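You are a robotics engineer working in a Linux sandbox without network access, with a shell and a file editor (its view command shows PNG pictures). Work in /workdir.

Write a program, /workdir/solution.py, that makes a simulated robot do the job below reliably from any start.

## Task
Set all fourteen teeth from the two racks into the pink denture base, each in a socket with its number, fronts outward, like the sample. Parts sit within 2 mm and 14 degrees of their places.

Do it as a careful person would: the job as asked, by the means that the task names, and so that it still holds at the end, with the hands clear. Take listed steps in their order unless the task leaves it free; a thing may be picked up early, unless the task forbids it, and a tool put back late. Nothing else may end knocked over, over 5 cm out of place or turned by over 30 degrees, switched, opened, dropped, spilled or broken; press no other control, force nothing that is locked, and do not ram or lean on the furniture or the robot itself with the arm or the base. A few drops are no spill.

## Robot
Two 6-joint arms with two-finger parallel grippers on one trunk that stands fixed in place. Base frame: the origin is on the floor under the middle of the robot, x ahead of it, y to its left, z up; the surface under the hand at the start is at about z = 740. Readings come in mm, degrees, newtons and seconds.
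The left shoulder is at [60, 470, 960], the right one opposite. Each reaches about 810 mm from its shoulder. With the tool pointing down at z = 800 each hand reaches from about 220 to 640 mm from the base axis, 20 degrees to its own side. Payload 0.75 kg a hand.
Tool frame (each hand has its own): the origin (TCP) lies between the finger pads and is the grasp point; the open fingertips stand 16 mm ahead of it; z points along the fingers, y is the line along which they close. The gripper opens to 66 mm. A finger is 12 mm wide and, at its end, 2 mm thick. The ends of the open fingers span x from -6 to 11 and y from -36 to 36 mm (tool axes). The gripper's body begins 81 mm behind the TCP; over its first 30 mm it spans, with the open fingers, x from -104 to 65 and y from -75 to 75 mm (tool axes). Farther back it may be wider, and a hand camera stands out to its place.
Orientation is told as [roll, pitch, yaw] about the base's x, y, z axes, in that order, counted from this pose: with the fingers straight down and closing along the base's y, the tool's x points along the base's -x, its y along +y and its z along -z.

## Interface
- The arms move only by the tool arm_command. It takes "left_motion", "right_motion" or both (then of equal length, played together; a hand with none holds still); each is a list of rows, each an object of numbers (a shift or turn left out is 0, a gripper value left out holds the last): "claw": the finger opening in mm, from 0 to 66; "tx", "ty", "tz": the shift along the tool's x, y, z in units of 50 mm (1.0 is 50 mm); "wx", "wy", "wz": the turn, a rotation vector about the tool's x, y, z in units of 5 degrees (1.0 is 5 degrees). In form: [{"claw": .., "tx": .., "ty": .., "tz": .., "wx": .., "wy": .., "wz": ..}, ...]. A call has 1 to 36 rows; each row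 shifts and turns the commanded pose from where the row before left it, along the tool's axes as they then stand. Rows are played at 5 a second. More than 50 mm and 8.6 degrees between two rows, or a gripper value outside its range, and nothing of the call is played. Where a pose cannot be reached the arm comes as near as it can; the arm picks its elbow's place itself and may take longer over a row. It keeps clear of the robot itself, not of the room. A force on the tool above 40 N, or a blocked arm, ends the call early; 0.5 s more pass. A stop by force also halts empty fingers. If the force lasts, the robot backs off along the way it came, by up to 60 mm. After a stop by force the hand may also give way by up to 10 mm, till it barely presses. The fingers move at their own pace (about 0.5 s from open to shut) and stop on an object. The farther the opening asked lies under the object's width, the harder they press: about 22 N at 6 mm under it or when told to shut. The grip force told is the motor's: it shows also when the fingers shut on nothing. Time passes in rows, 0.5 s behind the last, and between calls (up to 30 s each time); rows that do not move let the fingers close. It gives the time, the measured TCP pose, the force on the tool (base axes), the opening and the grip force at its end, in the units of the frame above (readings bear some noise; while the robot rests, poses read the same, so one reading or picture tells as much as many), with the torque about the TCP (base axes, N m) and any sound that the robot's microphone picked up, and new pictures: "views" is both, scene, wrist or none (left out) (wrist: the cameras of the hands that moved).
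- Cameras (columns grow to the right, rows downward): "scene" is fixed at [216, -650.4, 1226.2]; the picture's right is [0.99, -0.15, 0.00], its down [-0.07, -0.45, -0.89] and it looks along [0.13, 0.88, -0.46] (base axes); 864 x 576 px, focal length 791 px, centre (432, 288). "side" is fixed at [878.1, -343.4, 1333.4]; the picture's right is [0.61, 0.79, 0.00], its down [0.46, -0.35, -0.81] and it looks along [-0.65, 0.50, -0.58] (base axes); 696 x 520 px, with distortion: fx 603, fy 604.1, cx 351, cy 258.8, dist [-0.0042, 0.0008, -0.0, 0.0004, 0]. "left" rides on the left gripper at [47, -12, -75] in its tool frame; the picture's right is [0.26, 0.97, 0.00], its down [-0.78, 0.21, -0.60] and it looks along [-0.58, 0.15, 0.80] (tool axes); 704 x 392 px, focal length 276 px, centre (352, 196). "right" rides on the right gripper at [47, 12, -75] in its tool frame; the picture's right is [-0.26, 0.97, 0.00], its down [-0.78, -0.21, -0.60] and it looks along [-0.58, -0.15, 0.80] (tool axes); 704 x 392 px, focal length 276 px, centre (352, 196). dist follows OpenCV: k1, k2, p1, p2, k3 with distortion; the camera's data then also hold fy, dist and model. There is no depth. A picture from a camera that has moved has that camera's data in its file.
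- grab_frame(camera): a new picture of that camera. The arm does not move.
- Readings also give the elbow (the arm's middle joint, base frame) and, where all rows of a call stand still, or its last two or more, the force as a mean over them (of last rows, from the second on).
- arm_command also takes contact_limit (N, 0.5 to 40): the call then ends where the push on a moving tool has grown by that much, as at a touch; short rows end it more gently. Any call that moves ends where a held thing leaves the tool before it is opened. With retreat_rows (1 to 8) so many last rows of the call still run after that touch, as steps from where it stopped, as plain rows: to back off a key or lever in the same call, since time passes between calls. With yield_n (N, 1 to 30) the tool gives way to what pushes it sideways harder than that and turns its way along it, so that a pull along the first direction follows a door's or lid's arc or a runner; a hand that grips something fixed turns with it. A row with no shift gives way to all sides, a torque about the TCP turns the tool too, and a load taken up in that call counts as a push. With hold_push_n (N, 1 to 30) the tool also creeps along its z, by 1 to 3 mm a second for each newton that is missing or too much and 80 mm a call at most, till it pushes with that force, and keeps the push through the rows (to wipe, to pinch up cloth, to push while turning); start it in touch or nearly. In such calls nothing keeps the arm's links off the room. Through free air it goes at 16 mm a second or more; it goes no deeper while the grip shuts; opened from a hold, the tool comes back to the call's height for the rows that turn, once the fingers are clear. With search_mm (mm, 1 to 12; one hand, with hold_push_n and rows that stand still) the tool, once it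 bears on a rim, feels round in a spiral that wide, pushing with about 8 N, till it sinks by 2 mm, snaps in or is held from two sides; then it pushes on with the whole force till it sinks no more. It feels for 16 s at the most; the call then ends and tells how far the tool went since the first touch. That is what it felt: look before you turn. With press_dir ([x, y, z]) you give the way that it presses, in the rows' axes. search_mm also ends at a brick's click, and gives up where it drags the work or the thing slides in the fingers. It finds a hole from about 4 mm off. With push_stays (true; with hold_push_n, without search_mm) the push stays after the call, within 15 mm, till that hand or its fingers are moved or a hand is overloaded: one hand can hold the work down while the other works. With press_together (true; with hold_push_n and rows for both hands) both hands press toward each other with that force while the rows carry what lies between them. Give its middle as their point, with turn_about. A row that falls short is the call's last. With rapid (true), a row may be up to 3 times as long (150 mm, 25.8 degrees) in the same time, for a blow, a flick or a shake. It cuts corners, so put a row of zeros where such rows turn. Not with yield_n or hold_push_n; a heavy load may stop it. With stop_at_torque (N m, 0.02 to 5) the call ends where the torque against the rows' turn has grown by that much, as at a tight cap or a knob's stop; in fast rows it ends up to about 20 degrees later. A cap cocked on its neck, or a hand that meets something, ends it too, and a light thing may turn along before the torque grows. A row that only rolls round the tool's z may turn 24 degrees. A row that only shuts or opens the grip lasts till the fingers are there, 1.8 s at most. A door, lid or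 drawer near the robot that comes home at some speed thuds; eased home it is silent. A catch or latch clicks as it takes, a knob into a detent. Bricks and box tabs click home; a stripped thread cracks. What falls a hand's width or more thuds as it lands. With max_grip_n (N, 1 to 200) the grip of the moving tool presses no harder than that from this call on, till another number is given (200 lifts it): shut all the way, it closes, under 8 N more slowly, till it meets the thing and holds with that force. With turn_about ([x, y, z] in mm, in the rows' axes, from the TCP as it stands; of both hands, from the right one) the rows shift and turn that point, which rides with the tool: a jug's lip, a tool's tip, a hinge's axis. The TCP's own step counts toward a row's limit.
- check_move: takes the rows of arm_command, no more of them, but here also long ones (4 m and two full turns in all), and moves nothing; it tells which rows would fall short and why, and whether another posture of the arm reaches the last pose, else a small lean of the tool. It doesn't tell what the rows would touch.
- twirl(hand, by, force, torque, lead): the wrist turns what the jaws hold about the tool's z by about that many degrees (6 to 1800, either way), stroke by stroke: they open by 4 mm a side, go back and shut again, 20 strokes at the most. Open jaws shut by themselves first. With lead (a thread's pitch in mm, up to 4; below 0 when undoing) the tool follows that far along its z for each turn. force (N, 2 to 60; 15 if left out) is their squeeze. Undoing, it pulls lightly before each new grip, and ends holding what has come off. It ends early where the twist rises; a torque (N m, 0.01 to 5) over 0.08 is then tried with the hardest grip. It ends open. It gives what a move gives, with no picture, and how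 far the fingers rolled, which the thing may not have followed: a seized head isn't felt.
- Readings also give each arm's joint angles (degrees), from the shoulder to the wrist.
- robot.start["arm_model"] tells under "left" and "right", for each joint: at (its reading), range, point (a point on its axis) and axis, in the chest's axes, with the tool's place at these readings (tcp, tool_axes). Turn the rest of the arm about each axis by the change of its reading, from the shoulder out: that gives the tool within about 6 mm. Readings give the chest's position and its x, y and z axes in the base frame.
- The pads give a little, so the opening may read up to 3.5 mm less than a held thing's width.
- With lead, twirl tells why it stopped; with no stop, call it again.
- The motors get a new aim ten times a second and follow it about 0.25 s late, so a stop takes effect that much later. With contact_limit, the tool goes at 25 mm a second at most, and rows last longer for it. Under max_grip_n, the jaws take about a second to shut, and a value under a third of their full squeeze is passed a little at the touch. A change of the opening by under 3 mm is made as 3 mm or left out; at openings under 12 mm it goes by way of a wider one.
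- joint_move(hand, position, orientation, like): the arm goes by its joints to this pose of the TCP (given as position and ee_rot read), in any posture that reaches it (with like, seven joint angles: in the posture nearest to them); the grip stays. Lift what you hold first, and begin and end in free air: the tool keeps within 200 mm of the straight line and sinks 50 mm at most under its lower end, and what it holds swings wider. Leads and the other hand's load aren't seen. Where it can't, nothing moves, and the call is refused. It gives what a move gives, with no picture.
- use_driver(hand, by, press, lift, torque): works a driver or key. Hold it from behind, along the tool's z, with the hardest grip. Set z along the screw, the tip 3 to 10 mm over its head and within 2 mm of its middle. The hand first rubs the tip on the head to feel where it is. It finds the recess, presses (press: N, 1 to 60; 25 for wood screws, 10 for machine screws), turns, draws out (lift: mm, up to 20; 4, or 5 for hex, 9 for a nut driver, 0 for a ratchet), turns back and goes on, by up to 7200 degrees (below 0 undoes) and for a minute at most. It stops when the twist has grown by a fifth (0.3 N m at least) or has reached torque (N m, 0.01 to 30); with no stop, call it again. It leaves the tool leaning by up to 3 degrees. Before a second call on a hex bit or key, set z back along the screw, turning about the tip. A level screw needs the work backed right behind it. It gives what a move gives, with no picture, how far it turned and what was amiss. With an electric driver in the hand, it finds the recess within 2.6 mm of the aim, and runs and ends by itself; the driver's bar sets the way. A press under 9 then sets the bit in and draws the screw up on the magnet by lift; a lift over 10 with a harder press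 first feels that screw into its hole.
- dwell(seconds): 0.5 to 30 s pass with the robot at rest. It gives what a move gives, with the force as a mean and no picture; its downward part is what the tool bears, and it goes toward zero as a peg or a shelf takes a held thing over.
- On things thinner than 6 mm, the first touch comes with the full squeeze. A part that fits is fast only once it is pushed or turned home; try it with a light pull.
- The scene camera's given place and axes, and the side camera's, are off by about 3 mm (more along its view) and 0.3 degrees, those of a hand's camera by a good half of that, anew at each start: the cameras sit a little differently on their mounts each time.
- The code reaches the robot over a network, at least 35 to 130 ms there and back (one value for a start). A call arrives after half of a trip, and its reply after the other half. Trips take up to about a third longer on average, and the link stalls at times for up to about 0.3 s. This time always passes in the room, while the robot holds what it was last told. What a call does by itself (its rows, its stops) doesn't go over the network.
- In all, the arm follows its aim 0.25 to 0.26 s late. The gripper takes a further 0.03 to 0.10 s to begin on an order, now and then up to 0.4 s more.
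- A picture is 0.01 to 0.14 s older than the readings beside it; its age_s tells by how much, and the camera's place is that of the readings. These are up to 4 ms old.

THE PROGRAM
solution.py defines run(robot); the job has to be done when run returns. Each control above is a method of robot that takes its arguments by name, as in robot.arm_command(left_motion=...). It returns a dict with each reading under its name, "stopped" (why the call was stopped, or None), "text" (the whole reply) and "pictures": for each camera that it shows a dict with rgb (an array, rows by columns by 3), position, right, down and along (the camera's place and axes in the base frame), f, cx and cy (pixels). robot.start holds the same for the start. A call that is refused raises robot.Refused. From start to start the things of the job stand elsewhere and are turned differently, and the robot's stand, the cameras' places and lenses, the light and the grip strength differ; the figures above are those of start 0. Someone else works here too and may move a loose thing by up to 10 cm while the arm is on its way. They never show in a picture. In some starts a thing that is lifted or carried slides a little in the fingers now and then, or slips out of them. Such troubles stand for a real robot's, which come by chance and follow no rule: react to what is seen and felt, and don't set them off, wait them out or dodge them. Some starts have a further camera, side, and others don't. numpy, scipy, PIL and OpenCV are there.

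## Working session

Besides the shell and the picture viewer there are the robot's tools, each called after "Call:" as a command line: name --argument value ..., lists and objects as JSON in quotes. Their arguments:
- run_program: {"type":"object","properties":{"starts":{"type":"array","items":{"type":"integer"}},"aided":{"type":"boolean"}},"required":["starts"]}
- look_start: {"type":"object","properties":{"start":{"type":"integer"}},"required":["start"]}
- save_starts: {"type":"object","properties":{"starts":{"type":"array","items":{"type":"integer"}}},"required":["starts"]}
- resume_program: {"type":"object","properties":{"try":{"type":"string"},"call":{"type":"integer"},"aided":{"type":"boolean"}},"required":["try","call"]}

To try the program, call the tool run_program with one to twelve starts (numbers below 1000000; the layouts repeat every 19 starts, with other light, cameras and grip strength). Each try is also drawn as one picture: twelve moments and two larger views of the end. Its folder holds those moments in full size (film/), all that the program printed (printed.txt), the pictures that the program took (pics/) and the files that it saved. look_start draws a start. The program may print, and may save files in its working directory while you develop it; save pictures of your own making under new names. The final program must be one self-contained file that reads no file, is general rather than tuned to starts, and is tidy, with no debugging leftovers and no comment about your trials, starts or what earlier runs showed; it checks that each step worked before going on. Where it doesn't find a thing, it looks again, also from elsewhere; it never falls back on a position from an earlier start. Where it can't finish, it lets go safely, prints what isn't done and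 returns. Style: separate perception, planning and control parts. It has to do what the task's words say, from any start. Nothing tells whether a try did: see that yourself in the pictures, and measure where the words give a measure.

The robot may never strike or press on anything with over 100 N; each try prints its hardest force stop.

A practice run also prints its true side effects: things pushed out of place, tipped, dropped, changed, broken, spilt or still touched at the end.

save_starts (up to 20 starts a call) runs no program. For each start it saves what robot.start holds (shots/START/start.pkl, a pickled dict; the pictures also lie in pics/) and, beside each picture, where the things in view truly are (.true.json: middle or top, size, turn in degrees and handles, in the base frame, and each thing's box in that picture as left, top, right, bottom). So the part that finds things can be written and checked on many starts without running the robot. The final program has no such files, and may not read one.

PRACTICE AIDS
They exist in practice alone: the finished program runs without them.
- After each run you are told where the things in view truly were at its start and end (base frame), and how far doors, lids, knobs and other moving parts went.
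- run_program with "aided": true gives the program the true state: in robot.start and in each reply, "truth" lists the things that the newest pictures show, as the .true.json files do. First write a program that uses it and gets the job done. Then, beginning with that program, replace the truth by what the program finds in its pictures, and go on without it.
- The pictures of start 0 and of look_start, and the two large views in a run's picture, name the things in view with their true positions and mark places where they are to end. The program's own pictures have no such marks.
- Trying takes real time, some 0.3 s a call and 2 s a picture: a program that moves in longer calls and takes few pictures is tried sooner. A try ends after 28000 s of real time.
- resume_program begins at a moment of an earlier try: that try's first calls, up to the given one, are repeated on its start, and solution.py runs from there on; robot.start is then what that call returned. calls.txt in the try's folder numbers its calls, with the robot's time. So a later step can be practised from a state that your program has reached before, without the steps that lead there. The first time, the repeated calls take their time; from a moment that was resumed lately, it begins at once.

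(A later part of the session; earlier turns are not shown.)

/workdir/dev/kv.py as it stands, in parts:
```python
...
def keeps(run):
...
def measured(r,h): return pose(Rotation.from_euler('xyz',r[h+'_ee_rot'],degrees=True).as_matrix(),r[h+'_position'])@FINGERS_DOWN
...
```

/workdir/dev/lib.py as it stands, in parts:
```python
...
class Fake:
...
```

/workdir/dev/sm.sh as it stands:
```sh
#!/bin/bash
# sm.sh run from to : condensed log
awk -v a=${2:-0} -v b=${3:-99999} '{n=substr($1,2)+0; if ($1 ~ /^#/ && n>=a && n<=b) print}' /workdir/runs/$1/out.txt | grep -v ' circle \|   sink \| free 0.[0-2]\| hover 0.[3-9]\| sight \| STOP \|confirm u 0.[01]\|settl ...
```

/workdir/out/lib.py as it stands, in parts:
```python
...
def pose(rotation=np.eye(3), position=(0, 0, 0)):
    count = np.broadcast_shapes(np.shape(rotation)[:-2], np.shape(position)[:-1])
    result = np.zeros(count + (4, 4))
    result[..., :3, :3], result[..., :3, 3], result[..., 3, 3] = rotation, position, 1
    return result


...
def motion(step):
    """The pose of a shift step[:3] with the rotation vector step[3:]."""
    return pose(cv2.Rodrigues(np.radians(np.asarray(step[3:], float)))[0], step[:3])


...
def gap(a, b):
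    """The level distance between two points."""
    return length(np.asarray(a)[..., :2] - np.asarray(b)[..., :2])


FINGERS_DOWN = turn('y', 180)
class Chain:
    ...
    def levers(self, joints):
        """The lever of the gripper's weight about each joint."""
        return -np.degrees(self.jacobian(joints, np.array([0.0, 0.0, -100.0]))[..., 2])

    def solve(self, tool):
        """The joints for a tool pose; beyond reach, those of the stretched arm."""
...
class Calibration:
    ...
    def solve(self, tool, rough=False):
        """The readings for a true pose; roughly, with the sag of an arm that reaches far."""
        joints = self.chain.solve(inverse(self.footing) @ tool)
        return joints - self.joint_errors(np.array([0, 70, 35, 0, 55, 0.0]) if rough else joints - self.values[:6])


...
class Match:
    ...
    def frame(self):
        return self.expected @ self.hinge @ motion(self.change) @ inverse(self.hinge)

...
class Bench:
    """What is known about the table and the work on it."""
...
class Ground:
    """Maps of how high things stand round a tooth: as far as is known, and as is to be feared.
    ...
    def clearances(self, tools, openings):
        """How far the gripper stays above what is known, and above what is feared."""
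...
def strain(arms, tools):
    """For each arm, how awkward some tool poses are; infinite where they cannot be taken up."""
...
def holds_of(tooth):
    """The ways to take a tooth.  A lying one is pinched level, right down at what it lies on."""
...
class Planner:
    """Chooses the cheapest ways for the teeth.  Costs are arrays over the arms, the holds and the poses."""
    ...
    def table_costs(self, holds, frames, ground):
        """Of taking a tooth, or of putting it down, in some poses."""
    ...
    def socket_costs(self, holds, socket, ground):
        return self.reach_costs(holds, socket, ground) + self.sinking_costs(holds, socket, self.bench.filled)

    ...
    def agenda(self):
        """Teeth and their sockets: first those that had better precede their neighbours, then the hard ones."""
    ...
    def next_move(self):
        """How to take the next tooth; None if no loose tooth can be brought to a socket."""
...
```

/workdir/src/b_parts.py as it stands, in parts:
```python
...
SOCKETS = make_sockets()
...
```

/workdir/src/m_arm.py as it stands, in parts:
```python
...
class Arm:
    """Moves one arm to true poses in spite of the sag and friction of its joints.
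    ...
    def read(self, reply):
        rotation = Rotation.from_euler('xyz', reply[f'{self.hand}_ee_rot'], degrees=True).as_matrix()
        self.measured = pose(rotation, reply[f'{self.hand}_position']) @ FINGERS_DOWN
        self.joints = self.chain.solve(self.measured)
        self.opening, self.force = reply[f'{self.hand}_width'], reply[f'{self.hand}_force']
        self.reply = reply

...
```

```bash
cd /workdir; W=170 dev/sm.sh 014_start10 0 140 | head -80; echo ......; W=170 dev/sm.sh 014_start10 440 620 | head -90
```

```text
#40 rims [5.7 3.9 2.3 2.4 3.6 1.4 3.6 5.7 1.5 1.4 3.8 4.7 1.7 2.5 4.3] marks 14
#40 base [397.0 31.3 804.5] -67.27915093908071 15
#43 examined canine [358.4 193.0 748.1] yaw -0 tilt 0 3 u 0.06 lead 2.50 dz -1.6 | canine d[0.6 1.0 0.9] yaw 2 tilt 0
#46 examined lateral [515.9 193.4 748.6] yaw 156 tilt 0 3 u 0.06 lead 2.85 dz -0.6 | lateral d[-0.9 0.6 -0.6] yaw 153 tilt 0
#49 examined central [525.9 154.5 749.0] yaw -34 tilt 0 3 u 0.08 lead 1.85 dz -0.6 | central d[-0.9 0.5 -0.0] yaw -33 tilt 0
#52 examined premolar [553.0 171.4 748.4] yaw 22 tilt 0 3 u 0.06 lead 2.59 dz -0.3 | premola d[-0.0 1.6 -0.4] yaw 24 tilt 0
#55 examined molar [565.8 130.7 748.3] yaw 13 tilt 0 3 u 0.07 lead 1.94 dz -0.4 | molar d[-0.8 1.3 -0.3] yaw -168 tilt 0
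#58 nothing at [532.3 249.6 750.2]
#61 examined central [493.2 93.0 748.3] yaw 112 tilt 0 3 u 0.10 lead 1.83 dz -0.6 | central d[-0.2 2.0 0.7] yaw 113 tilt 0
#64 examined premolar [520.4 73.3 748.3] yaw 24 tilt 0 3 u 0.07 lead 2.62 dz -0.2 | premola d[-0.4 1.7 -0.3] yaw -157 tilt 0
#67 examined premolar [557.6 17.2 748.6] yaw 36 tilt 0 3 u 0.07 lead 2.02 dz 0.4 | premola d[-0.6 1.8 -0.6] yaw 36 tilt 0
#72 examined molar [559.4 -40.7 748.5] yaw 74 tilt 0 3 u 0.07 lead 1.97 dz -0.6 | molar d[-0.4 1.7 -0.5] yaw 75 tilt 0
#75 examined lateral [541.7 -116.5 748.7] yaw 10 tilt 0 3 u 0.07 lead 2.97 dz -0.8 | lateral d[-0.7 1.5 -0.7] yaw 12 tilt 0
#78 examined premolar [484.8 -35.2 748.6] yaw 39 tilt 0 3 u 0.07 lead 2.61 dz -0.7 | premola d[0.2 2.2 -0.6] yaw 40 tilt 0
#81 examined canine [383.2 -107.4 748.1] yaw 89 tilt 0 3 u 0.06 lead 2.36 dz -1.7 | canine d[-0.2 1.4 0.9] yaw 87 tilt 0
#84 examined molar [408.8 -165.2 747.2] yaw -7 tilt 0 3 u 0.09 lead 1.69 dz -1.9 | molar d[-0.8 1.2 0.8] yaw -7 tilt 0
#84 base [396.4 31.3 804.5] -67.28273007779386 missing ['molar']
#84 search [396.4 31.3 804.5] ['molar']
#94 examined molar [625.2 205.7 743.3] yaw 162 tilt 81 3 u 0.10 lead 1.13 dz -5.5 | molar d[-1.2 0.3 1.7] yaw -31 tilt 83
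#95 examined molar [625.4 205.6 743.0] yaw 161 tilt 81 4 u 0.11 lead 1.16 dz -5.6 | molar d[-1.4 0.4 2.0] yaw -31 tilt 83
#96 examined molar [625.2 205.7 743.1] yaw 161 tilt 81 5 u 0.11 lead 1.10 dz -5.5 | molar d[-1.2 0.3 1.9] yaw -31 tilt 83
#97 examined molar [625.5 205.9 742.9] yaw 161 tilt 81 6 u 0.11 lead 1.13 dz -5.6 | molar d[-1.5 0.1 2.1] yaw -31 tilt 83
#97 ----- molar [564.5 130.5 747.7] for 7 right left lean 15 skew 0  w 9.0
#101 settled [0.4 -0.4 0.5]
#103 gripped 7.4 7.8 7.8
#104 in hand u 0.06 [0.1 0.2 0.2 -0.8 0.3 0.4] tip [0.0 0.4 0.2] w 7.4 tilt 1 | molar d[0.2 1.6 -0.7] yaw -168 tilt 0
#105 in hand u 0.07 [0.0 -0.1 0.3 -0.2 0.1 0.6] tip [-0.1 0.0 0.3] w 7.4 tilt 18 | molar d[0.1 2.1 -0.2] yaw 110 tilt 18
#113 sunk [0.5 -0.9 4.6] -> [-0.9 0.8 -5.3] room 10.3 10.3 7.4
#113 letting go [-0.9 0.8 -5.3]
#118 seats 2 [('7 right', '1.00', 2)]
#118 inspected | molar d[0.0 2.0 -0.1] yaw -161 tilt 0
#118 ----- molar [558.4 -40.4 747.8] for 7 left right lean 34 skew 0  w 9.8
#129 settled [-0.2 -0.4 -0.2]
#131 gripped 8.6 8.6 8.6
#132 in hand u 0.06 [0.0 -0.2 0.0 -1.1 0.4 -1.2] tip [0.1 -0.3 0.0] w 8.6 tilt 1 | molar d[0.2 1.2 0.3] yaw 75 tilt 0
#133 in hand u 0.08 [0.0 -0.1 0.2 -0.1 -0.2 0.8] tip [-0.1 0.1 0.2] w 8.6 tilt 34 | molar d[1.0 2.4 0.9] yaw -3 tilt 34
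......
#444 settled [0.1 -0.5 0.4]
#446 gripped 6.8 7.0 7.0
#447 in hand u 0.07 [0.0 -0.3 -0.0 -1.2 0.7 1.4] tip [0.1 0.1 -0.1] w 6.8 tilt 2 | premola d[-0.4 1.5 0.5] yaw 36 tilt 2
#448 in hand u 0.08 [-0.1 0.0 -0.0 0.5 -0.4 0.2] tip [-0.1 -0.0 -0.0] w 6.8 tilt 34 | premola d[0.6 2.4 0.4] yaw -35 tilt 34
#453 sunk [0.2 0.5 2.7] -> [-0.1 -1.1 -4.9] room 4.1 4.1 7.0
#456 letting go [0.1 -0.4 -2.5]
#463 seats 2 [('5 right', '0.99', 2), ('3 right', '1.00', -0.5), ('4 right', '0.97', 2)]
#464 seats 3 [('5 right', '1.00', 2), ('3 right', '1.00', -0.5), ('4 right', '1.00', 2)]
#465 seats 4 [('5 right', '1.00', 2), ('3 right', '1.00', -0.5), ('4 right', '1.00', 2)]
#466 seats 5 [('5 right', '1.00', 3), ('3 right', '1.00', 0.5), ('4 right', '0.99', 3)]
#466 inspected | premola d[0.2 1.7 -0.1] yaw -4 tilt 0
#466 ----- central [524.7 154.2 748.4] for 1 left left lean 8 skew 0 rolling w 5.5
#473 gripped 4.8 4.4 4.3
#474 in hand u 0.04 [0.0 0.2 0.0 0.1 2.7 -1.5] tip [0.5 0.1 -0.0] w 4.8 tilt 3 | central d[0.3 1.3 -0.4] yaw -33 tilt 1
#475 in hand u 0.05 [-0.1 -0.1 -0.1 -1.8 -0.2 -1.6] tip [-0.0 0.0 -0.1] w 4.8 tilt 8 | central d[0.4 1.9 -0.2] yaw -82 tilt 6
#484 sunk [0.5 -0.7 4.0] -> [-0.2 0.5 -3.6] room 3.5 3.5 4.8
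#484 letting go [-0.2 0.5 -3.6]
#489 seats 2 [('2 left', '0.92', 1), ('1 right', '1.00', 1), ('1 left', '0.99', 1)]
#490 seats 3 [('2 left', '0.97', 2), ('1 right', '1.00', -0.5), ('1 left', '0.99', 2)]
#491 seats 4 [('2 left', '0.97', 0.5), ('1 right', '1.00', -0.5), ('1 left', '0.99', 0.5)]
#492 seats 5 [('2 left', '0.97', 1.5), ('1 right', '0.96', -0.5), ('1 left', '0.99', 1.5)]
#493 seats 6 [('2 left', '1.00', 1.5), ('1 right', '1.00', 0.5), ('1 left', '0.99', 2.5)]
#493 inspected | central d[0.7 2.3 0.9] yaw -80 tilt 0
#493 search None ['molar']
#498 seats 5 []
#509 examined molar [625.0 205.8 743.5] yaw 161 tilt 80 3 u 0.10 lead 1.18 dz -5.6 | molar d[-1.0 0.2 1.5] yaw -31 tilt 83
#510 examined molar [623.5 205.3 744.6] yaw 160 tilt 83 4 u 0.09 lead 1.25 dz -5.6 | molar d[0.5 0.7 0.4] yaw -31 tilt 83
#511 examined molar [623.8 205.4 744.6] yaw 161 tilt 82 5 u 0.10 lead 1.24 dz -5.6 | molar d[0.2 0.6 0.4] yaw -31 tilt 83
#512 examined molar [623.7 205.3 744.6] yaw 161 tilt 82 6 u 0.09 lead 1.23 dz -5.6 | molar d[0.3 0.7 0.4] yaw -31 tilt 83
#512 search None ['molar']
#517 seats 5 []
#528 examined molar [625.4 205.9 743.2] yaw 160 tilt 81 3 u 0.10 lead 1.19 dz -5.6 | molar d[-1.4 0.1 1.8] yaw -31 tilt 83
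#529 examined molar [625.7 206.1 742.8] yaw 161 tilt 81 4 u 0.11 lead 1.14 dz -5.6 | molar d[-1.7 -0.1 2.2] yaw -31 tilt 83
#530 examined molar [624.0 205.4 744.5] yaw 161 tilt 82 5 u 0.10 lead 1.27 dz -5.6 | molar d[0.0 0.6 0.5] yaw -31 tilt 83
#530 search None ['molar']
#535 seats 5 []
#546 examined molar [623.3 205.1 745.2] yaw 161 tilt 83 3 u 0.09 lead 1.43 dz -5.3 | molar d[0.7 0.9 -0.2] yaw -31 tilt 83
#546 search None ['molar']
#551 seats 5 []
#562 examined molar [624.7 205.8 743.6] yaw 162 tilt 80 3 u 0.10 lead 1.14 dz -5.5 | molar d[-0.7 0.2 1.4] yaw -31 tilt 83
#563 examined molar [624.6 205.7 743.8] yaw 162 tilt 81 4 u 0.10 lead 1.14 dz -5.5 | molar d[-0.6 0.3 1.2] yaw -31 tilt 83
#564 examined molar [624.4 205.7 744.0] yaw 162 tilt 81 5 u 0.10 lead 1.22 dz -5.6 | molar d[-0.4 0.3 1.0] yaw -31 tilt 83
#565 examined molar [625.3 205.7 743.1] yaw 162 tilt 80 6 u 0.10 lead 1.15 dz -5.6 | molar d[-1.3 0.3 1.9] yaw -31 tilt 83
#565 search None ['molar']
#570 seats 5 []
#581 examined molar [623.1 204.8 745.2] yaw 161 tilt 81 3 u 0.13 lead 1.44 dz -5.6 | molar d[0.9 1.2 -0.2] yaw -31 tilt 83
#581 search None ['molar']
#586 seats 5 []
#597 examined molar [625.3 206.0 743.0] yaw 161 tilt 81 3 u 0.09 lead 1.20 dz -5.7 | molar d[-1.3 0.0 2.0] yaw -31 tilt 83
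#598 examined molar [625.5 205.8 742.9] yaw 160 tilt 80 4 u 0.10 lead 1.13 dz -5.7 | molar d[-1.5 0.2 2.1] yaw -31 tilt 83
#599 examined molar [625.5 205.7 743.0] yaw 161 tilt 81 5 u 0.10 lead 1.20 dz -5.6 | molar d[-1.5 0.3 2.0] yaw -31 tilt 83
#600 examined molar [625.4 205.7 743.0] yaw 161 tilt 81 6 u 0.10 lead 1.18 dz -5.7 | molar d[-1.4 0.3 2.0] yaw -31 tilt 83
#600 search None ['molar']
#605 seats 5 []
#616 examined molar [625.5 206.0 743.4] yaw 160 tilt 81 3 u 0.10 lead 1.18 dz -5.6 | molar d[-1.5 0.0 1.6] yaw -31 tilt 83
#617 examined molar [625.4 206.0 743.3] yaw 161 tilt 80 4 u 0.10 lead 1.15 dz -5.7 | molar d[-1.4 -0.0 1.7] yaw -31 tilt 83
#618 examined molar [625.6 205.8 743.2] yaw 161 tilt 80 5 u 0.10 lead 1.17 dz -5.6 | molar d[-1.6 0.2 1.8] yaw -31 tilt 83
#619 examined molar [625.7 205.7 743.0] yaw 161 tilt 81 6 u 0.10 lead 1.16 dz -5.6 | molar d[-1.7 0.3 2.0] yaw -31 tilt 83
#619 search None ['molar']
```

```bash
cd /workdir; cat dev/k7.py dev/k5.py dev/h2.py dev/h3.py dev/lib.py; cat dev/g3.py
```

```text
# residual of joints against the tracked aim
exec(open('/workdir/dev/kv.py').read())
L,K,ch=keeps(sys.argv[1]);a,b=map(int,sys.argv[2:4]);h=sys.argv[4];aim=measured(L[0],h);c=ch[h]
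for n,r in enumerate(L):
    kw=r['kw'];ev=''
    if r['call']=='joint_move' and kw['hand']==h: aim=pose(Rotation.from_euler('xyz',kw['orientation'],degrees=True).as_matrix(),kw['position'])@FINGERS_DOWN;ev='jump';J=[c.solve(aim)]
    elif h+'_motion' in kw:
        J=[]
        for x in kw[h+'_motion']: aim=aim@motion([50*x['tx'],50*x['ty'],50*x['tz'],5*x['wx'],5*x['wy'],5*x['wz']]);J.append(c.solve(aim))
        if r['stopped']: aim=measured(r,h);ev='STOP'
    else: continue
    j=c.solve(measured(r,h));res=j-c.solve(aim)-Arm.SAG*c.levers(j)-Arm.BIAS;J=np.array(J)
    if a<=n<=b: print(n,len(J),'rapid' if kw.get('rapid') else '     ',j.round(0).astype(int),res,'sh<=%.0f el>=%.0f'%(J[:,1].max(),J[:,2].min()),ev,[l[:80] for l in r['text'].split('\n') if 'short' in l or 'reach' in l])
exec(open('/workdir/dev/kv.py').read())
rows=[]
for run in sys.argv[1:]:
    L=load(run)
    for n in range(2,len(L)-3):
        for h in('left','right'):
            m=L[n]['kw'].get(h+'_motion')
            if m and len(m)==2 and m[0].get('claw',0)>0 and L[n-1][h+'_grasp_force']>5:
                rows.append((round(m[0]['claw']-L[n-1][h+'_width']),L[n-1][h+'_width'],m[0]['claw'],[L[n+i][h+'_width'] for i in range(3)],round(L[n]['time']-L[n-1]['time'],1),run[4:]))
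rows.sort()
for r in rows:
    if r[0]<8: print(r)
exec(open('/workdir/dev/kv.py').read())
L=load(sys.argv[1]);lo,lim=(int(sys.argv[2]),int(sys.argv[3])) if len(sys.argv)>2 else (0,9999)
known=[]  # [name,centre,yaw,tilt,lastseen]
for n,r in enumerate(L[:lim]):
    tips=[carry(measured(r,h),FINGERTIP) for h in('left','right') if h+'_position' in r]
    for t in (r.get('truth') or []) if r['pictures'] else []:
        c=np.array(t['centre']);t.setdefault('yaw',0);t.setdefault('tilt',0)
        if any(length(c-p)<22 for p in tips) and c[2]>752: continue
        same=[k for k in known if k[0]==t['name'] and length(k[1]-c)<2.1 and abs(k[3]-t['tilt'])<8 and abs(wrap(k[2]-t['yaw']))<10]
        if same: same[0][4]=n;continue
        old=sorted([k for k in known if k[0]==t['name']],key=lambda k:length(k[1]-c))
        if n>max(lo,45) and old: print(n,t['name'],c.astype(int),int(t['yaw']),t['tilt'],'| nearest',old[0][1].astype(int),int(old[0][2]),old[0][3],'last seen',old[0][4])
        known.append([t['name'],c,t['yaw'],t['tilt'],n])
exec(open('/workdir/dev/kv.py').read())
L=load(sys.argv[1]);ims=[]
for n in map(int,sys.argv[2:]):
    for c,p in L[n]['pictures'].items():
        im=np.ascontiguousarray(p['rgb']);im=np.clip(im*(200/np.percentile(im,90)),0,255).astype(np.uint8);cv2.putText(im,str(n),(4,14),0,.5,(0,255,0),1);ims.append(im)
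save(tile(ims,2))
exec(open('/workdir/out/lib.py').read())
import pickle,sys,time
np.set_printoptions(suppress=True,linewidth=220,precision=2,formatter={'float':lambda v:'%.2f'%v})
def load(run):
    L=[]
    with open(f'/workdir/runs/{run}/log.pkl','rb') as f:
        while 1:
            try: L.append(pickle.load(f))
            except EOFError: return L
class Pic(dict):
    def __getitem__(s,k):
        v=dict.__getitem__(s,k);return cv2.imdecode(v,1) if k=='rgb' and v.ndim<3 else v
_load=load
def load(run):
    L=_load(run)
    for r in L: r['pictures']={c:Pic(p) for c,p in r['pictures'].items()}
    return L
def save(im,name='a',k=1): cv2.imwrite(f'/workdir/out/{name}.png',cv2.resize(np.ascontiguousarray(im),None,fx=k,fy=k,interpolation=cv2.INTER_CUBIC)[...,::-1] if im.ndim==3 else im)
def tile(ims,cols):
    h=max(i.shape[0] for i in ims);w=max(i.shape[1] for i in ims);W=np.zeros((h*((len(ims)+cols-1)//cols),w*cols,3),np.uint8)
    for k,i in enumerate(ims): W[k//cols*h:k//cols*h+i.shape[0],k%cols*w:k%cols*w+i.shape[1]]=i
    return W
class Fake:
    def __init__(s,start): s.start=start
exec(open('/workdir/dev/lib.py').read())
LAY=pickle.load(open('out/lay.pkl','rb'))
def lying_frame(t):
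    sh=SHAPES[t['name']];f=turn('z',t['yaw'])@turn('x',t['tilt']);f[:3,3]=t['centre']-f[:3,2]*8;f[2,3]+=740-carry(f,sh.surface)[:,2].min();return f
for lay in eval(sys.argv[1]):
    st=pickle.load(open(f'shots/{lay}/start.pkl','rb'));arms=[Arm(Fake(st),h) for h in('left','right')];T=LAY[lay];b=next(t for t in T if 'base' in t['name'])
    z=np.zeros(MAP_POINTS.shape[:2],bool);bench=Bench(standing(*b['centre'][:2],RIM_Z,b['yaw']),z,z)
    for t in T:
        if t['name'] in SHAPES:
            m=upright(SHAPES[t['name']],t['centre'],t['yaw'])
            if t['tilt']>5: m.expected=lying_frame(t)
            else: bench.places.append(m.frame[:3,3])
            bench.loose.append(m)
    P=Planner(arms,bench);out=[];t0=time.time();reg=0
    for step in range(30):
        if not bench.loose: break
        mv=P.next_move()
        if mv is None: out.append('STUCK %s'%[(m.shape.kind,m.middle.round()) for m in bench.loose]);break
        mouth,rest=P.destination(mv);side=('s' if abs(mv.hold.tool[1,1])<.5 else 'f')+('~%.0f'%mv.hold.skew if mv.hold.skew>2 else '')
        if mouth is not None:
            out.append('%s%s:%s%s%+.0f/%.0f'%(mv.socket.name[0],mv.socket.name[2].upper(),mv.arm.hand[0],side,mv.hold.lean,min(room_to_sink(mv.hold,mouth,bench.filled),9)));bench.filled.append(mv.socket);bench.loose.remove(mv.tooth)
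        elif rest is not None:
            out.append('[%s %s%s%+.0f%s]'%(mv.socket.name[0],mv.arm.hand[0],side,mv.hold.lean,' lay' if tilt_of(rest)>45 else ''));mv.tooth.expected=rest;reg+=1
        else: out.append('NONE');break
    print(lay,'reg',reg,'%.0fs'%(time.time()-t0),' '.join(out),flush=True)
    if bench.loose and len(sys.argv)>2:
        for tooth,socket in P.agenda():
            holds,ground=holds_of(tooth),Ground(bench,tooth);tk=P.table_costs(holds,tooth.frame[None],ground)[...,0];on=P.socket_costs(holds,socket,ground).min(-1);tools=tooth.frame@holds.tool
            print(tooth.shape.kind,tooth.middle,socket.name,'base gap %.0f'%gap(tooth.middle,bench.base[:3,3]),[round(gap(tooth.middle,a.chain.shoulder)) for a in arms],'take',tk.min(1),'put',on.min(1))
            S=strain(arms,tools);K=ground.clearances(tools,holds.approach)[0]
            print('   reachable',[(int(a),round(holds.lean[h]),round(K[h])) for a,h in np.argwhere(S<np.inf)])
            fr,c=P.rests(tooth,holds,socket,ground);print(c.min(-1).round(),holds.lean.round(),holds.skew.round(),holds.width,bench.free_places(tooth))
            up=tilt_of(fr)<1;T=P.table_costs(holds,fr,ground);print('stand',T[...,up].min(-1),'lay',T[...,~up].min(-1))
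```

```bash
cd /workdir; export OMP_NUM_THREADS=1; cat > dev/l1.py <<'E'
exec(open('/workdir/dev/kv.py').read())
L,K,ch=keeps('014_start10');b=next(k for k in K if k['tag']=='bench');bench=Bench(b['base'],b['racks'],b['things'])
ex=[k for k in K if k['tag']=='examine' and k.get('m')]
bench.places=[bench.base[:3,3]]+[k['m'].frame[:3,3] for k in ex[:13]]
k=[k for k in ex if k['n']>500][0];tooth=k['m'];bench.loose=[tooth];bench.filled=[s for s in SOCKETS]
names=[l.split(' for ')[1][:7].strip() for l in open('runs/014_start10/out.txt') if '-----' in l]
bench.filled=[s for s in SOCKETS if any(n.startswith(s.name[:6]) for n in names)];print([s.name for s in SOCKETS if s not in bench.filled])
arms=[Arm(Fake(L[0]),h) for h in('left','right')]
for a in arms:
    d=[v for k in ex for v in k['views'] if v['hand']==a.hand][-1];a.calibration.values=d['cal'][0]
P=Planner(arms,bench);print(P.agenda())
for tooth,socket in P.agenda():
    holds,ground=holds_of(tooth),Ground(bench,tooth);tk=P.table_costs(holds,tooth.frame[None],ground)[...,0];on=P.socket_costs(holds,socket,ground).min(-1);tools=tooth.frame@holds.tool
    print(tooth.shape.kind,tooth.middle,socket.name,[round(gap(tooth.middle,a.chain.shoulder)) for a in arms],'take',tk,'put',on.min(1))
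    print(strain(arms,tools),ground.clearances(tools,holds.approach))
print(P.next_move())
E
python3 dev/l1.py; python3 dev/h3.py 014_start10 509 510 511 57
```

```text
['6 left']
[(Match(shape=<__main__.Shape object at 0x7f2c345a2fd0>, expected=array([[-0.88, -0.07, 0.47, 619.83],
       [0.47, -0.12, 0.87, 199.00],
       [-0.00, 0.99, 0.14, 743.43],
       [0.00, 0.00, 0.00, 1.00]]), hinge=array([[0.00, 1.00, 0.00, 0.00],
       [-1.00, 0.00, 0.00, 0.00],
       [0.00, 0.00, 1.00, 10.00],
       [0.00, 0.00, 0.00, 1.00]]), spread=(0.7, 2, 2, 25, 5, 15), change=array([-0.15, -0.59, -0.25, 4.44, -0.45, 12.84]), offsets=array([[-0.04, -0.46],
       [0.02, -0.23],
       [-0.10, 0.65],
       [0.62, -0.36],
       [0.33, 0.41],
       [-0.20, -0.05]]), cost=4573.916129608277, handicap=1.0, lead=1.2280056680775409), Socket(name='6 left', kind='molar', frame=array([[0.18, 0.98, 0.00, -26.12],
       [-0.98, 0.18, 0.00, 5.82],
       [0.00, 0.00, 1.00, 0.00],
       [0.00, 0.00, 0.00, 1.00]]), rim=array([[-30.72, 8.58, 0.00],
       [-29.43, 1.60, 0.00],
       [-21.52, 3.06, 0.00],
       [-22.81, 10.04, 0.00]])))]
molar [623.70 205.34 744.63] 6 left [623, 880] take [[inf inf inf inf inf inf inf inf inf inf inf inf inf inf inf inf inf inf]
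 [inf inf inf inf inf inf inf inf inf inf inf inf inf inf inf inf inf inf]] put [inf inf]
[[inf inf inf inf inf inf inf inf inf inf inf inf inf inf inf inf inf inf]
 [inf inf inf inf inf inf inf inf inf inf inf inf inf inf inf inf inf inf]] [array([0.24, 0.30, 0.26, 0.30, -0.12, -0.10, 0.30, 0.30, -0.10, -0.12, 0.30, 0.26, 0.30, 0.25, 0.30, 0.24, 0.30, 0.23]), array([-16.79, -8.80, 0.26, -3.39, -0.12, -0.10, -6.98, -5.00, -21.43, -13.34, -32.51, -22.11, -42.94, -30.91, -51.36, -40.92, -60.19, -51.38])]
None
```

View /workdir/out/a.png

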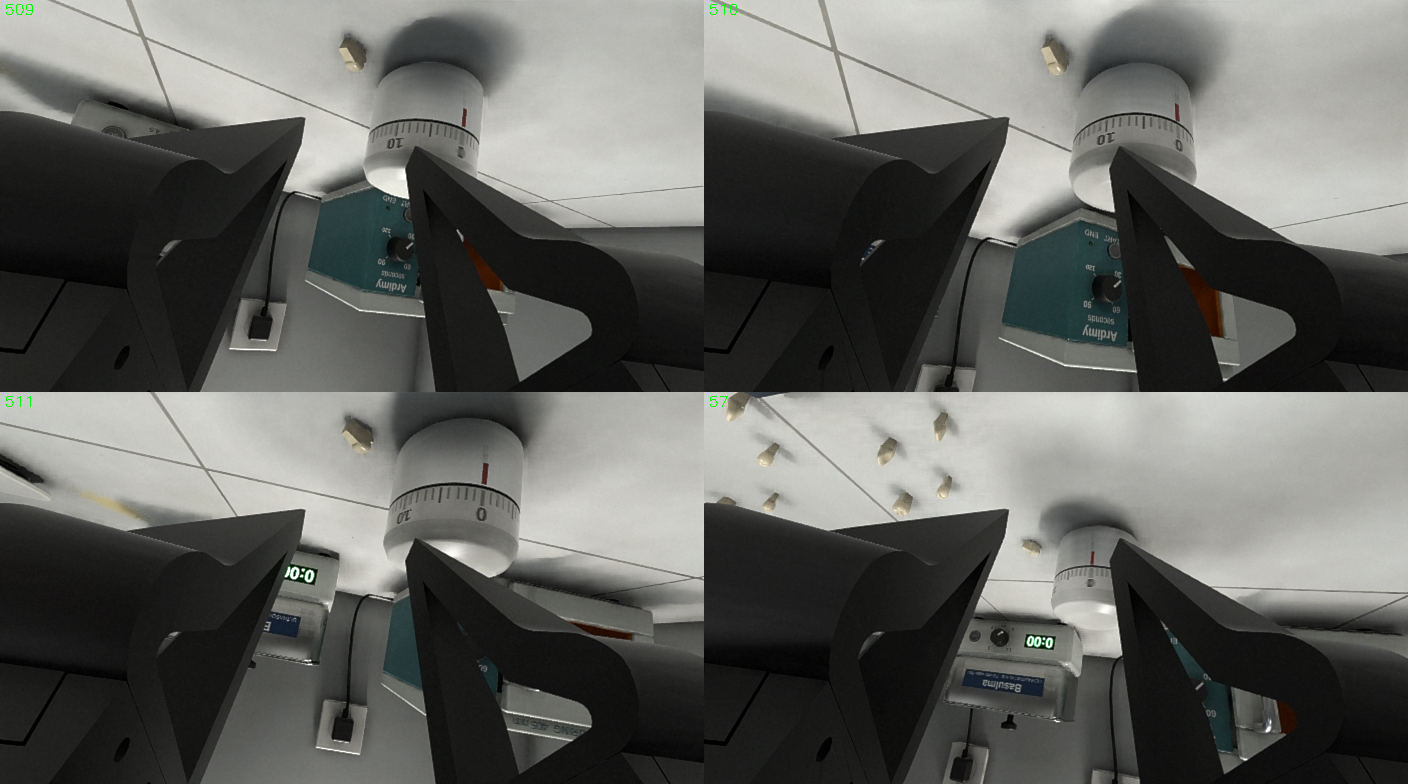

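```bash
cd /workdir; export OMP_NUM_THREADS=1; python3 dev/k7.py 014_start9 640 712 left | cut -c1-170 | tail -60;  python3 dev/k7.py 014_start9 640 712 right | cut -c1-170 | tail -60
```

```text
650 3       [-39  66  37 -22  64  67] [-0.03 0.20 -0.57 0.02 0.12 -0.14] sh<=65 el>=37  []
651 3       [-39  66  37 -23  64  67] [-0.04 0.04 -0.07 0.02 -0.24 -0.05] sh<=64 el>=36  []
652 3       [-39  66  37 -22  64  67] [-0.03 0.08 -0.18 0.03 -0.15 -0.07] sh<=64 el>=37  []
653 3       [-39  66  37 -22  64  67] [-0.05 0.05 0.00 0.06 -0.20 -0.04] sh<=64 el>=37  []
654 2       [-39  67  36 -22  64  67] [-0.03 -0.94 -0.63 0.09 0.19 -0.08] sh<=66 el>=37  []
656 2       [-39  67  36 -22  64  67] [-0.06 0.05 -0.31 0.03 -0.02 0.03] sh<=65 el>=36  []
657 6       [-39  65  34 -22  68  66] [-0.04 0.28 -0.78 0.07 0.11 -0.15] sh<=63 el>=34  []
658 5 rapid [-34  69  29 -32  70  80] [-0.06 -0.32 -0.55 0.13 0.16 -0.13] sh<=69 el>=29  []
659 11 rapid [-47  54  60  16  37 -32] [-0.07 0.54 -0.61 -0.11 -0.16 -0.02] sh<=65 el>=30  []
660 9 rapid [-29  52  79 -50  62 -52] [-0.18 -0.01 -0.33 0.13 0.02 -0.17] sh<=52 el>=61  []
661 5       [-29  56  79 -51  59 -49] [-0.10 0.19 -0.15 -0.02 -0.28 -0.23] sh<=56 el>=78  []
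662 5       [-29  58  78 -51  59 -49] [-0.14 0.41 -0.44 -0.08 -0.12 -0.31] sh<=58 el>=78  []
663 3       [-29  58  78 -51  59 -49] [-0.30 0.17 -0.25 0.21 -0.11 -0.33] sh<=57 el>=78  []
664 3       [-29  58  78 -51  59 -49] [-0.20 0.17 -0.22 -0.02 -0.33 -0.04] sh<=57 el>=78  []
665 3       [-28  58  78 -51  60 -49] [-0.13 0.10 -0.19 0.01 -0.01 -0.21] sh<=57 el>=78  []
666 3       [-28  58  78 -51  60 -49] [-0.16 0.11 -0.15 0.05 -0.24 -0.13] sh<=57 el>=78  []
667 3       [-28  58  78 -51  60 -49] [-0.15 0.12 -0.20 0.10 -0.06 -0.24] sh<=57 el>=78  []
668 3       [-28  58  78 -52  60 -49] [-0.09 0.20 -0.14 -0.20 -0.12 0.02] sh<=58 el>=78  []
669 3       [-28  58  77 -51  60 -49] [-0.11 0.21 -0.32 0.09 0.00 -0.07] sh<=57 el>=78  []
670 2       [-28  59  78 -52  60 -48] [0.04 -1.28 -0.01 -0.41 -0.16 0.45] sh<=59 el>=77  []
671 2       [-28  59  78 -52  60 -48] [0.04 -1.50 -0.07 -0.37 -0.13 0.34] sh<=59 el>=77  []
673 2       [-28  59  77 -52  60 -49] [-0.10 0.26 -0.34 -0.18 -0.13 -0.14] sh<=57 el>=77  []
674 6       [-28  55  78 -51  62 -51] [-0.09 0.36 -0.50 -0.23 -0.13 0.01] sh<=55 el>=78  []
675 10 rapid [-49  68  25  -1  72  -1] [-0.11 0.33 -0.48 0.04 0.08 -0.36] sh<=67 el>=24  []
676 10 rapid [-33  62  44 -42  63  79] [-0.20 0.19 -0.71 0.37 0.07 -0.44] sh<=65 el>=26  []
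677 4       [-33  63  45 -42  62  81] [-0.07 0.10 -0.44 0.17 -0.10 -0.04] sh<=63 el>=45  []
678 3       [-33  63  44 -42  63  80] [-0.05 0.13 -0.81 0.32 0.15 -0.31] sh<=61 el>=45  []
679 3       [-33  63  44 -42  63  80] [-0.08 -0.03 -0.31 0.21 -0.13 -0.13] sh<=63 el>=44  []
680 3       [-33  64  44 -42  63  80] [-0.06 0.21 -0.28 0.29 -0.09 -0.40] sh<=63 el>=44  []
681 5       [-33  64  45 -43  61  81] [-0.09 0.33 -0.61 0.26 -0.06 -0.42] sh<=63 el>=45  []
682 3       [-33  64  45 -43  61  81] [-0.09 0.15 -0.17 0.12 -0.44 -0.12] sh<=62 el>=45  []
683 3       [-33  64  45 -43  61  81] [-0.08 0.17 -0.20 0.02 -0.52 -0.00] sh<=62 el>=45  []
684 3       [-33  64  45 -43  61  81] [-0.11 0.21 -0.25 0.09 -0.50 -0.02] sh<=62 el>=45  []
685 3       [-33  64  45 -43  62  81] [0.02 0.07 0.05 0.07 -0.13 0.02] sh<=62 el>=45  []
686 3       [-33  64  45 -43  61  82] [0.02 0.21 -0.24 -0.15 -0.19 0.39] sh<=62 el>=45  []
687 3       [-33  64  46 -43  61  82] [-0.06 0.10 0.37 -0.07 -0.53 0.38] sh<=62 el>=45  []
688 2       [-33  65  45 -43  61  82] [-0.06 -1.28 -0.20 -0.09 -0.23 0.37] sh<=64 el>=45  []
689 2       [-33  65  45 -43  61  82] [-0.04 -1.24 -0.23 0.06 -0.33 -0.30] sh<=65 el>=45  []
690 3       [-33  65  45 -43  61  82] [-0.07 0.22 -0.05 -0.05 -0.24 0.37] sh<=63 el>=45  []
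692 2       [-33  65  45 -43  61  82] [-0.07 0.09 0.10 0.09 -0.32 -0.02] sh<=63 el>=45  []
693 6       [-33  63  44 -42  63  79] [-0.05 0.32 -0.59 0.19 -0.12 -0.29] sh<=61 el>=44  []
694 5 rapid [-34  69  29 -32  70  79] [-0.04 0.49 -1.26 0.22 0.15 -0.40] sh<=68 el>=29  []
695 11 rapid [-48  54  59  16  38 -33] [-0.28 0.57 -0.98 -0.02 0.47 -0.35] sh<=65 el>=30  []
696 8 rapid [-57  65  42  43  63 -88] [-0.01 0.23 -0.58 -0.14 0.03 -0.22] sh<=65 el>=42  []
697 8 rapid [-62  70  33  11  56 -33] [-0.10 0.63 -1.32 -0.06 0.05 0.02] sh<=69 el>=33  []
698 5       [-63  72  33  12  53 -34] [-0.11 0.62 -1.67 0.02 0.57 -0.17] sh<=71 el>=34  []
699 7       [-62  74  34  11  51 -33] [-0.03 0.72 -1.60 -0.14 0.56 0.15] sh<=73 el>=34  []
700 3       [-62  74  32  11  52 -33] [-0.07 0.68 -1.79 -0.02 0.71 -0.05] sh<=73 el>=33  []
701 3       [-62  75  30  11  54 -33] [-0.07 0.49 -1.75 -0.11 1.05 -0.03] sh<=74 el>=32  []
702 3       [-62  76  29  11  56 -33] [-0.05 0.41 -1.73 -0.02 0.83 -0.05] sh<=75 el>=30  []
703 3       [-62  77  28  11  57 -34] [-0.08 0.69 -1.49 0.21 0.64 -0.32] sh<=75 el>=29  []
704 3       [-63  77  26  11  58 -33] [-0.05 0.32 -1.73 -0.03 0.92 -0.01] sh<=76 el>=27  []
705 3       [-63  78  24  11  60 -33] [-0.06 0.32 -2.05 -0.13 1.03 -0.04] sh<=77 el>=26  []
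706 3       [-63  79  22  11  61 -33] [-0.04 0.38 -2.18 -0.15 0.87 0.19] sh<=78 el>=24  []
707 3       [-63  79  20  11  63 -33] [0.00 0.26 -2.55 -0.18 1.15 -0.03] sh<=78 el>=22  []
708 3       [-63  79  18  11  65 -33] [-0.06 -1.31 -2.31 -0.02 1.16 -0.04] sh<=80 el>=19  []
709 3       [-63  78  15  11  67 -33] [0.00 -1.80 -0.45 0.00 -0.03 0.00] sh<=81 el>=17 STOP []
710 2       [-63  78  15  11  67 -33] [-0.03 0.01 -0.30 -0.10 -0.06 -0.02] sh<=76 el>=14  []
711 6       [-63  75   6  11  77 -31] [-0.07 -4.29 -1.95 -0.12 0.55 0.01] sh<=79 el>=7  []
712 16 rapid [ -9  -1 108  -2  71   2] [1.33 -0.93 0.15 -1.61 -0.79 1.97] sh<=71 el>=8  []
```

```bash
cd /workdir; export OMP_NUM_THREADS=1; cat > dev/l2.py <<'E'
# radial residual of wrist against the tracked aim, per stretch between jumps
exec(open('/workdir/dev/kv.py').read())
for run in sys.argv[1:]:
  L,K,ch=keeps(run)
  for h in('left','right'):
    aim=measured(L[0],h);c=ch[h];seg=[];n0=0
    def flush():
        if len(seg)>12:
            S=np.array(seg);out=[]
            for lo,hi in((0,28),(28,36),(36,48),(48,70),(70,150)):
                s=S[(S[:,0]>=lo)&(S[:,0]<hi)];out.append('%5.1f/%-3d'%(np.median(s[:,3]),len(s)) if len(s) else '    .    ')
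            print(run[4:],h[0],n0,len(S),'elbow res by angle',*out,'| med',np.median(S[:,1:7],0),'minel %.0f'%S[:,7].min())
        seg.clear()
    for n,r in enumerate(L):
        kw=r['kw']
        if r['call']=='joint_move' and kw['hand']==h: flush();n0=n;aim=pose(Rotation.from_euler('xyz',kw['orientation'],degrees=True).as_matrix(),kw['position'])@FINGERS_DOWN;continue
        elif h+'_motion' in kw:
            J=[]
            for x in kw[h+'_motion']: aim=aim@motion([50*x['tx'],50*x['ty'],50*x['tz'],5*x['wx'],5*x['wy'],5*x['wz']]);J.append(c.solve(aim))
            if r['stopped']: aim=measured(r,h);flush();n0=-n;continue
        else: continue
        j=c.solve(measured(r,h));res=j-c.solve(aim)-Arm.SAG*c.levers(j)-Arm.BIAS
        seg.append(np.r_[j[2],res,np.array(J)[:,2].min()])
    flush()
E
python3 dev/l2.py 014_start9 014_start17 014_start5 014_start11
```

```text
start9 l 30 19 elbow res by angle     .         .      -0.3/4     0.0/2    -0.1/13  | med [-0.04 0.08 -0.11 -0.10 -0.01 -0.04] minel 37
start9 l 60 70 elbow res by angle  -0.2/1     0.1/1     0.5/1     0.2/46    0.0/21  | med [0.07 -0.17 0.16 0.04 -0.02 0.12] minel 21
start9 l 184 25 elbow res by angle     .      -0.3/2     0.1/11    0.0/11    0.0/1   | med [0.06 -0.04 0.09 -0.03 -0.04 0.09] minel 29
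start9 l 251 24 elbow res by angle  -1.5/1       .      -0.2/13   -0.0/10      .     | med [0.03 0.10 -0.10 0.13 0.06 -0.04] minel 24
start9 l 306 37 elbow res by angle  -1.6/1    -0.1/1    -0.1/32    0.0/2     0.1/1   | med [0.01 0.03 -0.09 0.18 0.11 -0.10] minel 28
start9 l 346 29 elbow res by angle     .      -0.3/3     0.3/14      .       0.1/12  | med [0.04 -0.00 0.18 0.08 -0.06 0.03] minel 34
start9 l 408 20 elbow res by angle  -0.4/1     0.0/2    -0.4/4     0.1/3     0.1/10  | med [0.02 0.05 0.04 -0.01 0.06 0.02] minel 22
start9 l 429 258 elbow res by angle  -0.5/52   -0.8/31   -0.2/88   -0.3/20   -0.1/67  | med [-0.04 0.08 -0.21 0.02 0.06 -0.03] minel 16
start9 l 713 22 elbow res by angle   0.2/1    -0.1/2     0.1/5    -0.2/4    -0.1/10  | med [0.03 -0.03 -0.03 -0.01 0.00 0.08] minel 23
start9 l 742 86 elbow res by angle  -0.1/24    0.1/3     0.2/42    0.5/7    -0.0/10  | med [0.02 -0.09 0.14 0.07 -0.11 0.06] minel 18
start9 l 863 32 elbow res by angle  -0.7/2       .      -0.2/11   -0.2/7    -0.1/12  | med [-0.03 0.03 -0.20 0.08 0.22 -0.05] minel 23
start9 l 905 58 elbow res by angle     .      -0.1/1    -0.0/11    0.0/25    0.0/21  | med [-0.04 -0.01 0.02 0.00 0.03 0.02] minel 28
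start9 r 40 19 elbow res by angle   0.0/2    -0.5/3       .       0.2/3     0.0/11  | med [-0.00 0.14 0.02 0.00 -0.01 -0.06] minel 21
start9 r 80 25 elbow res by angle  -0.4/1    -0.2/6    -0.3/7       .       0.0/11  | med [0.01 0.05 -0.13 -0.02 0.04 0.05] minel 22
start9 r 180 36 elbow res by angle  -0.6/1    -0.7/2    -0.3/23      .      -0.1/10  | med [-0.01 0.02 -0.23 0.16 0.10 -0.22] minel 24
start9 r 223 21 elbow res by angle  -0.4/2     0.1/10      .      -0.0/8     0.0/1   | med [0.02 0.02 -0.03 -0.09 -0.08 -0.02] minel 26
start9 r 275 28 elbow res by angle     .         .       0.3/24    0.6/2     0.1/2   | med [0.10 -0.17 0.25 -0.38 -0.08 0.10] minel 37
start9 r 719 28 elbow res by angle     .         .      -0.0/10    0.1/14   -0.1/4   | med [-0.01 -0.03 0.10 -0.11 -0.10 -0.05] minel 39
start9 r 914 32 elbow res by angle  -1.0/2    -0.6/2     0.0/9    -0.5/3    -0.1/16  | med [0.03 0.18 -0.17 0.00 0.05 0.01] minel 20
start17 l 30 20 elbow res by angle   0.6/1     0.8/1    -0.1/1     0.4/5     0.1/12  | med [-0.06 -0.18 0.17 0.12 -0.14 -0.12] minel 19
start17 l 89 28 elbow res by angle     .       0.1/3     0.1/5     0.4/2    -0.1/18  | med [-0.01 -0.02 -0.05 0.03 -0.02 0.04] minel 30
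start17 l 136 75 elbow res by angle   0.4/1     0.3/2     0.2/59    0.3/4    -0.0/9   | med [-0.01 -0.18 0.19 0.08 -0.14 0.04] minel 26
start17 l 241 232 elbow res by angle  -1.4/3    -1.0/14   -0.5/110  -0.4/27   -0.2/78  | med [-0.01 0.13 -0.29 0.12 0.17 -0.09] minel 24
start17 l 487 26 elbow res by angle     .      -1.4/1    -0.2/18   -0.0/7       .     | med [-0.03 0.13 -0.17 0.12 0.12 -0.03] minel 30
start17 l 520 78 elbow res by angle  -0.9/3    -1.0/11   -0.2/42   -0.3/10   -0.1/12  | med [0.03 0.10 -0.25 0.05 0.15 -0.01] minel 20
start17 l 609 33 elbow res by angle     .      -0.6/2    -0.1/15   -0.1/4    -0.1/12  | med [-0.02 0.09 -0.09 0.12 0.05 -0.05] minel 28
start17 l 645 84 elbow res by angle   0.7/1     0.1/16    0.2/33   -0.0/29   -0.1/5   | med [-0.03 -0.00 0.09 0.02 -0.13 -0.09] minel 23
start17 r 40 16 elbow res by angle   0.6/3     0.5/3     0.0/2    -0.1/1    -0.0/7   | med [0.04 0.04 -0.02 0.13 0.04 -0.05] minel 23
start17 r 78 14 elbow res by angle     .      -0.3/5    -0.3/8       .      -0.4/1   | med [-0.01 0.04 -0.28 0.06 0.10 0.06] minel 33
start17 r 105 23 elbow res by angle     .      -0.6/3    -0.2/8    -0.2/10   -0.3/2   | med [-0.05 0.23 -0.24 0.04 0.13 -0.02] minel 31
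start17 r 161 25 elbow res by angle     .         .      -0.0/15   -0.0/8    -0.7/2   | med [0.05 -0.03 -0.08 -0.21 0.10 0.23] minel 36
start5 l 30 23 elbow res by angle  -0.4/1     0.7/5    -0.3/4     0.2/6    -0.1/7   | med [0.04 -0.07 0.01 0.07 -0.04 -0.02] minel 22
start5 l 64 57 elbow res by angle  -0.3/4     0.0/6    -0.0/17   -0.2/26    0.1/4   | med [-0.01 0.11 -0.12 0.04 -0.06 -0.04] minel 21
start5 l 143 137 elbow res by angle   0.8/4     0.0/3     0.2/57    0.2/35    0.2/38  | med [-0.06 -0.18 0.24 0.06 -0.11 -0.08] minel 21
start5 l 316 20 elbow res by angle     .       0.0/7    -0.2/1    -0.0/11    0.3/1   | med [-0.06 -0.07 -0.02 0.05 0.04 -0.01] minel 30
start5 l 339 51 elbow res by angle   0.6/3       .       0.0/20    0.1/26    0.2/2   | med [-0.03 -0.09 0.12 -0.01 -0.03 -0.06] minel 20
start5 l 503 34 elbow res by angle   0.2/3    -0.6/1    -0.2/15   -0.0/13   -0.2/2   | med [0.02 0.04 -0.12 -0.06 0.07 -0.01] minel 17
start5 r 40 16 elbow res by angle     .         .      -0.3/2     0.4/6     0.1/8   | med [-0.02 -0.12 0.21 -0.04 -0.13 -0.03] minel 42
start5 r 81 25 elbow res by angle     .         .       0.1/15    0.2/2     0.0/8   | med [0.00 -0.05 0.07 0.02 -0.05 -0.03] minel 42
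start5 r 171 99 elbow res by angle  -0.6/4    -0.1/4    -0.0/29   -0.1/15    0.0/47  | med [0.04 0.03 -0.05 0.02 0.02 -0.02] minel 20
start5 r 447 23 elbow res by angle  -0.9/2       .      -0.2/9    -0.2/11   -0.4/1   | med [0.04 0.14 -0.24 -0.06 0.10 -0.03] minel 20
start11 l 40 20 elbow res by angle  -0.4/2    -0.1/1     0.1/4    -0.2/2     0.1/11  | med [0.06 -0.00 0.04 -0.07 -0.03 0.02] minel 19
start11 l 149 360 elbow res by angle   1.5/5     0.3/10    0.5/104   0.3/150   0.2/91  | med [0.07 -0.24 0.25 -0.02 -0.14 0.08] minel 20
start11 l 549 76 elbow res by angle  -0.7/3    -0.7/1    -0.1/48   -0.3/15   -0.0/9   | med [0.05 0.07 -0.11 -0.07 0.01 0.06] minel 20
start11 l 724 84 elbow res by angle   0.6/1       .      -0.1/39   -0.1/36   -0.1/8   | med [-0.00 0.04 -0.07 -0.02 0.05 -0.02] minel 25
start11 l 850 119 elbow res by angle   0.9/8     1.1/3    -0.1/1     0.0/72    0.0/35  | med [-0.01 0.05 0.04 0.01 -0.09 0.05] minel 19
start11 l 1024 20 elbow res by angle   0.1/4     0.4/2    -0.1/1    -0.1/1     0.0/12  | med [0.03 0.01 0.04 -0.00 0.01 0.04] minel 20
start11 l 1046 40 elbow res by angle  -0.9/4    -0.1/3    -0.2/3    -0.1/20   -0.2/10  | med [0.04 0.01 -0.18 -0.03 0.19 0.08] minel 21
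start11 l 1088 97 elbow res by angle  -0.1/7    -0.5/9    -0.2/16   -0.2/22   -0.1/43  | med [-0.05 0.06 -0.16 0.14 0.04 -0.07] minel 20
start11 r 30 19 elbow res by angle   0.9/1    -0.6/3     0.3/3     0.4/4    -0.0/8   | med [0.01 -0.14 0.23 0.11 -0.02 -0.00] minel 25
start11 r 81 20 elbow res by angle   0.3/1       .      -0.1/16   -0.2/1     0.1/2   | med [0.03 -0.15 -0.05 0.01 0.07 -0.05] minel 24
start11 r 108 29 elbow res by angle  -0.4/1       .         .      -0.0/27   -0.1/1   | med [-0.01 0.09 -0.06 0.18 0.01 -0.06] minel 24
start11 r 145 22 elbow res by angle     .      -0.6/1    -0.1/7    -0.1/12   -0.0/2   | med [0.00 0.02 -0.07 0.01 0.14 -0.03] minel 29
start11 r 173 83 elbow res by angle  -0.3/1    -0.3/1    -0.1/62    0.0/15    0.1/4   | med [-0.04 -0.01 -0.07 -0.08 0.00 -0.05] minel 23
start11 r 717 23 elbow res by angle     .         .      -0.1/21      .      -0.4/2   | med [-0.01 0.05 -0.17 -0.13 0.03 0.01] minel 37
start11 r 749 44 elbow res by angle     .      -0.6/1    -0.2/17    0.0/8    -0.1/18  | med [-0.04 0.13 -0.13 -0.10 0.05 0.04] minel 34
```

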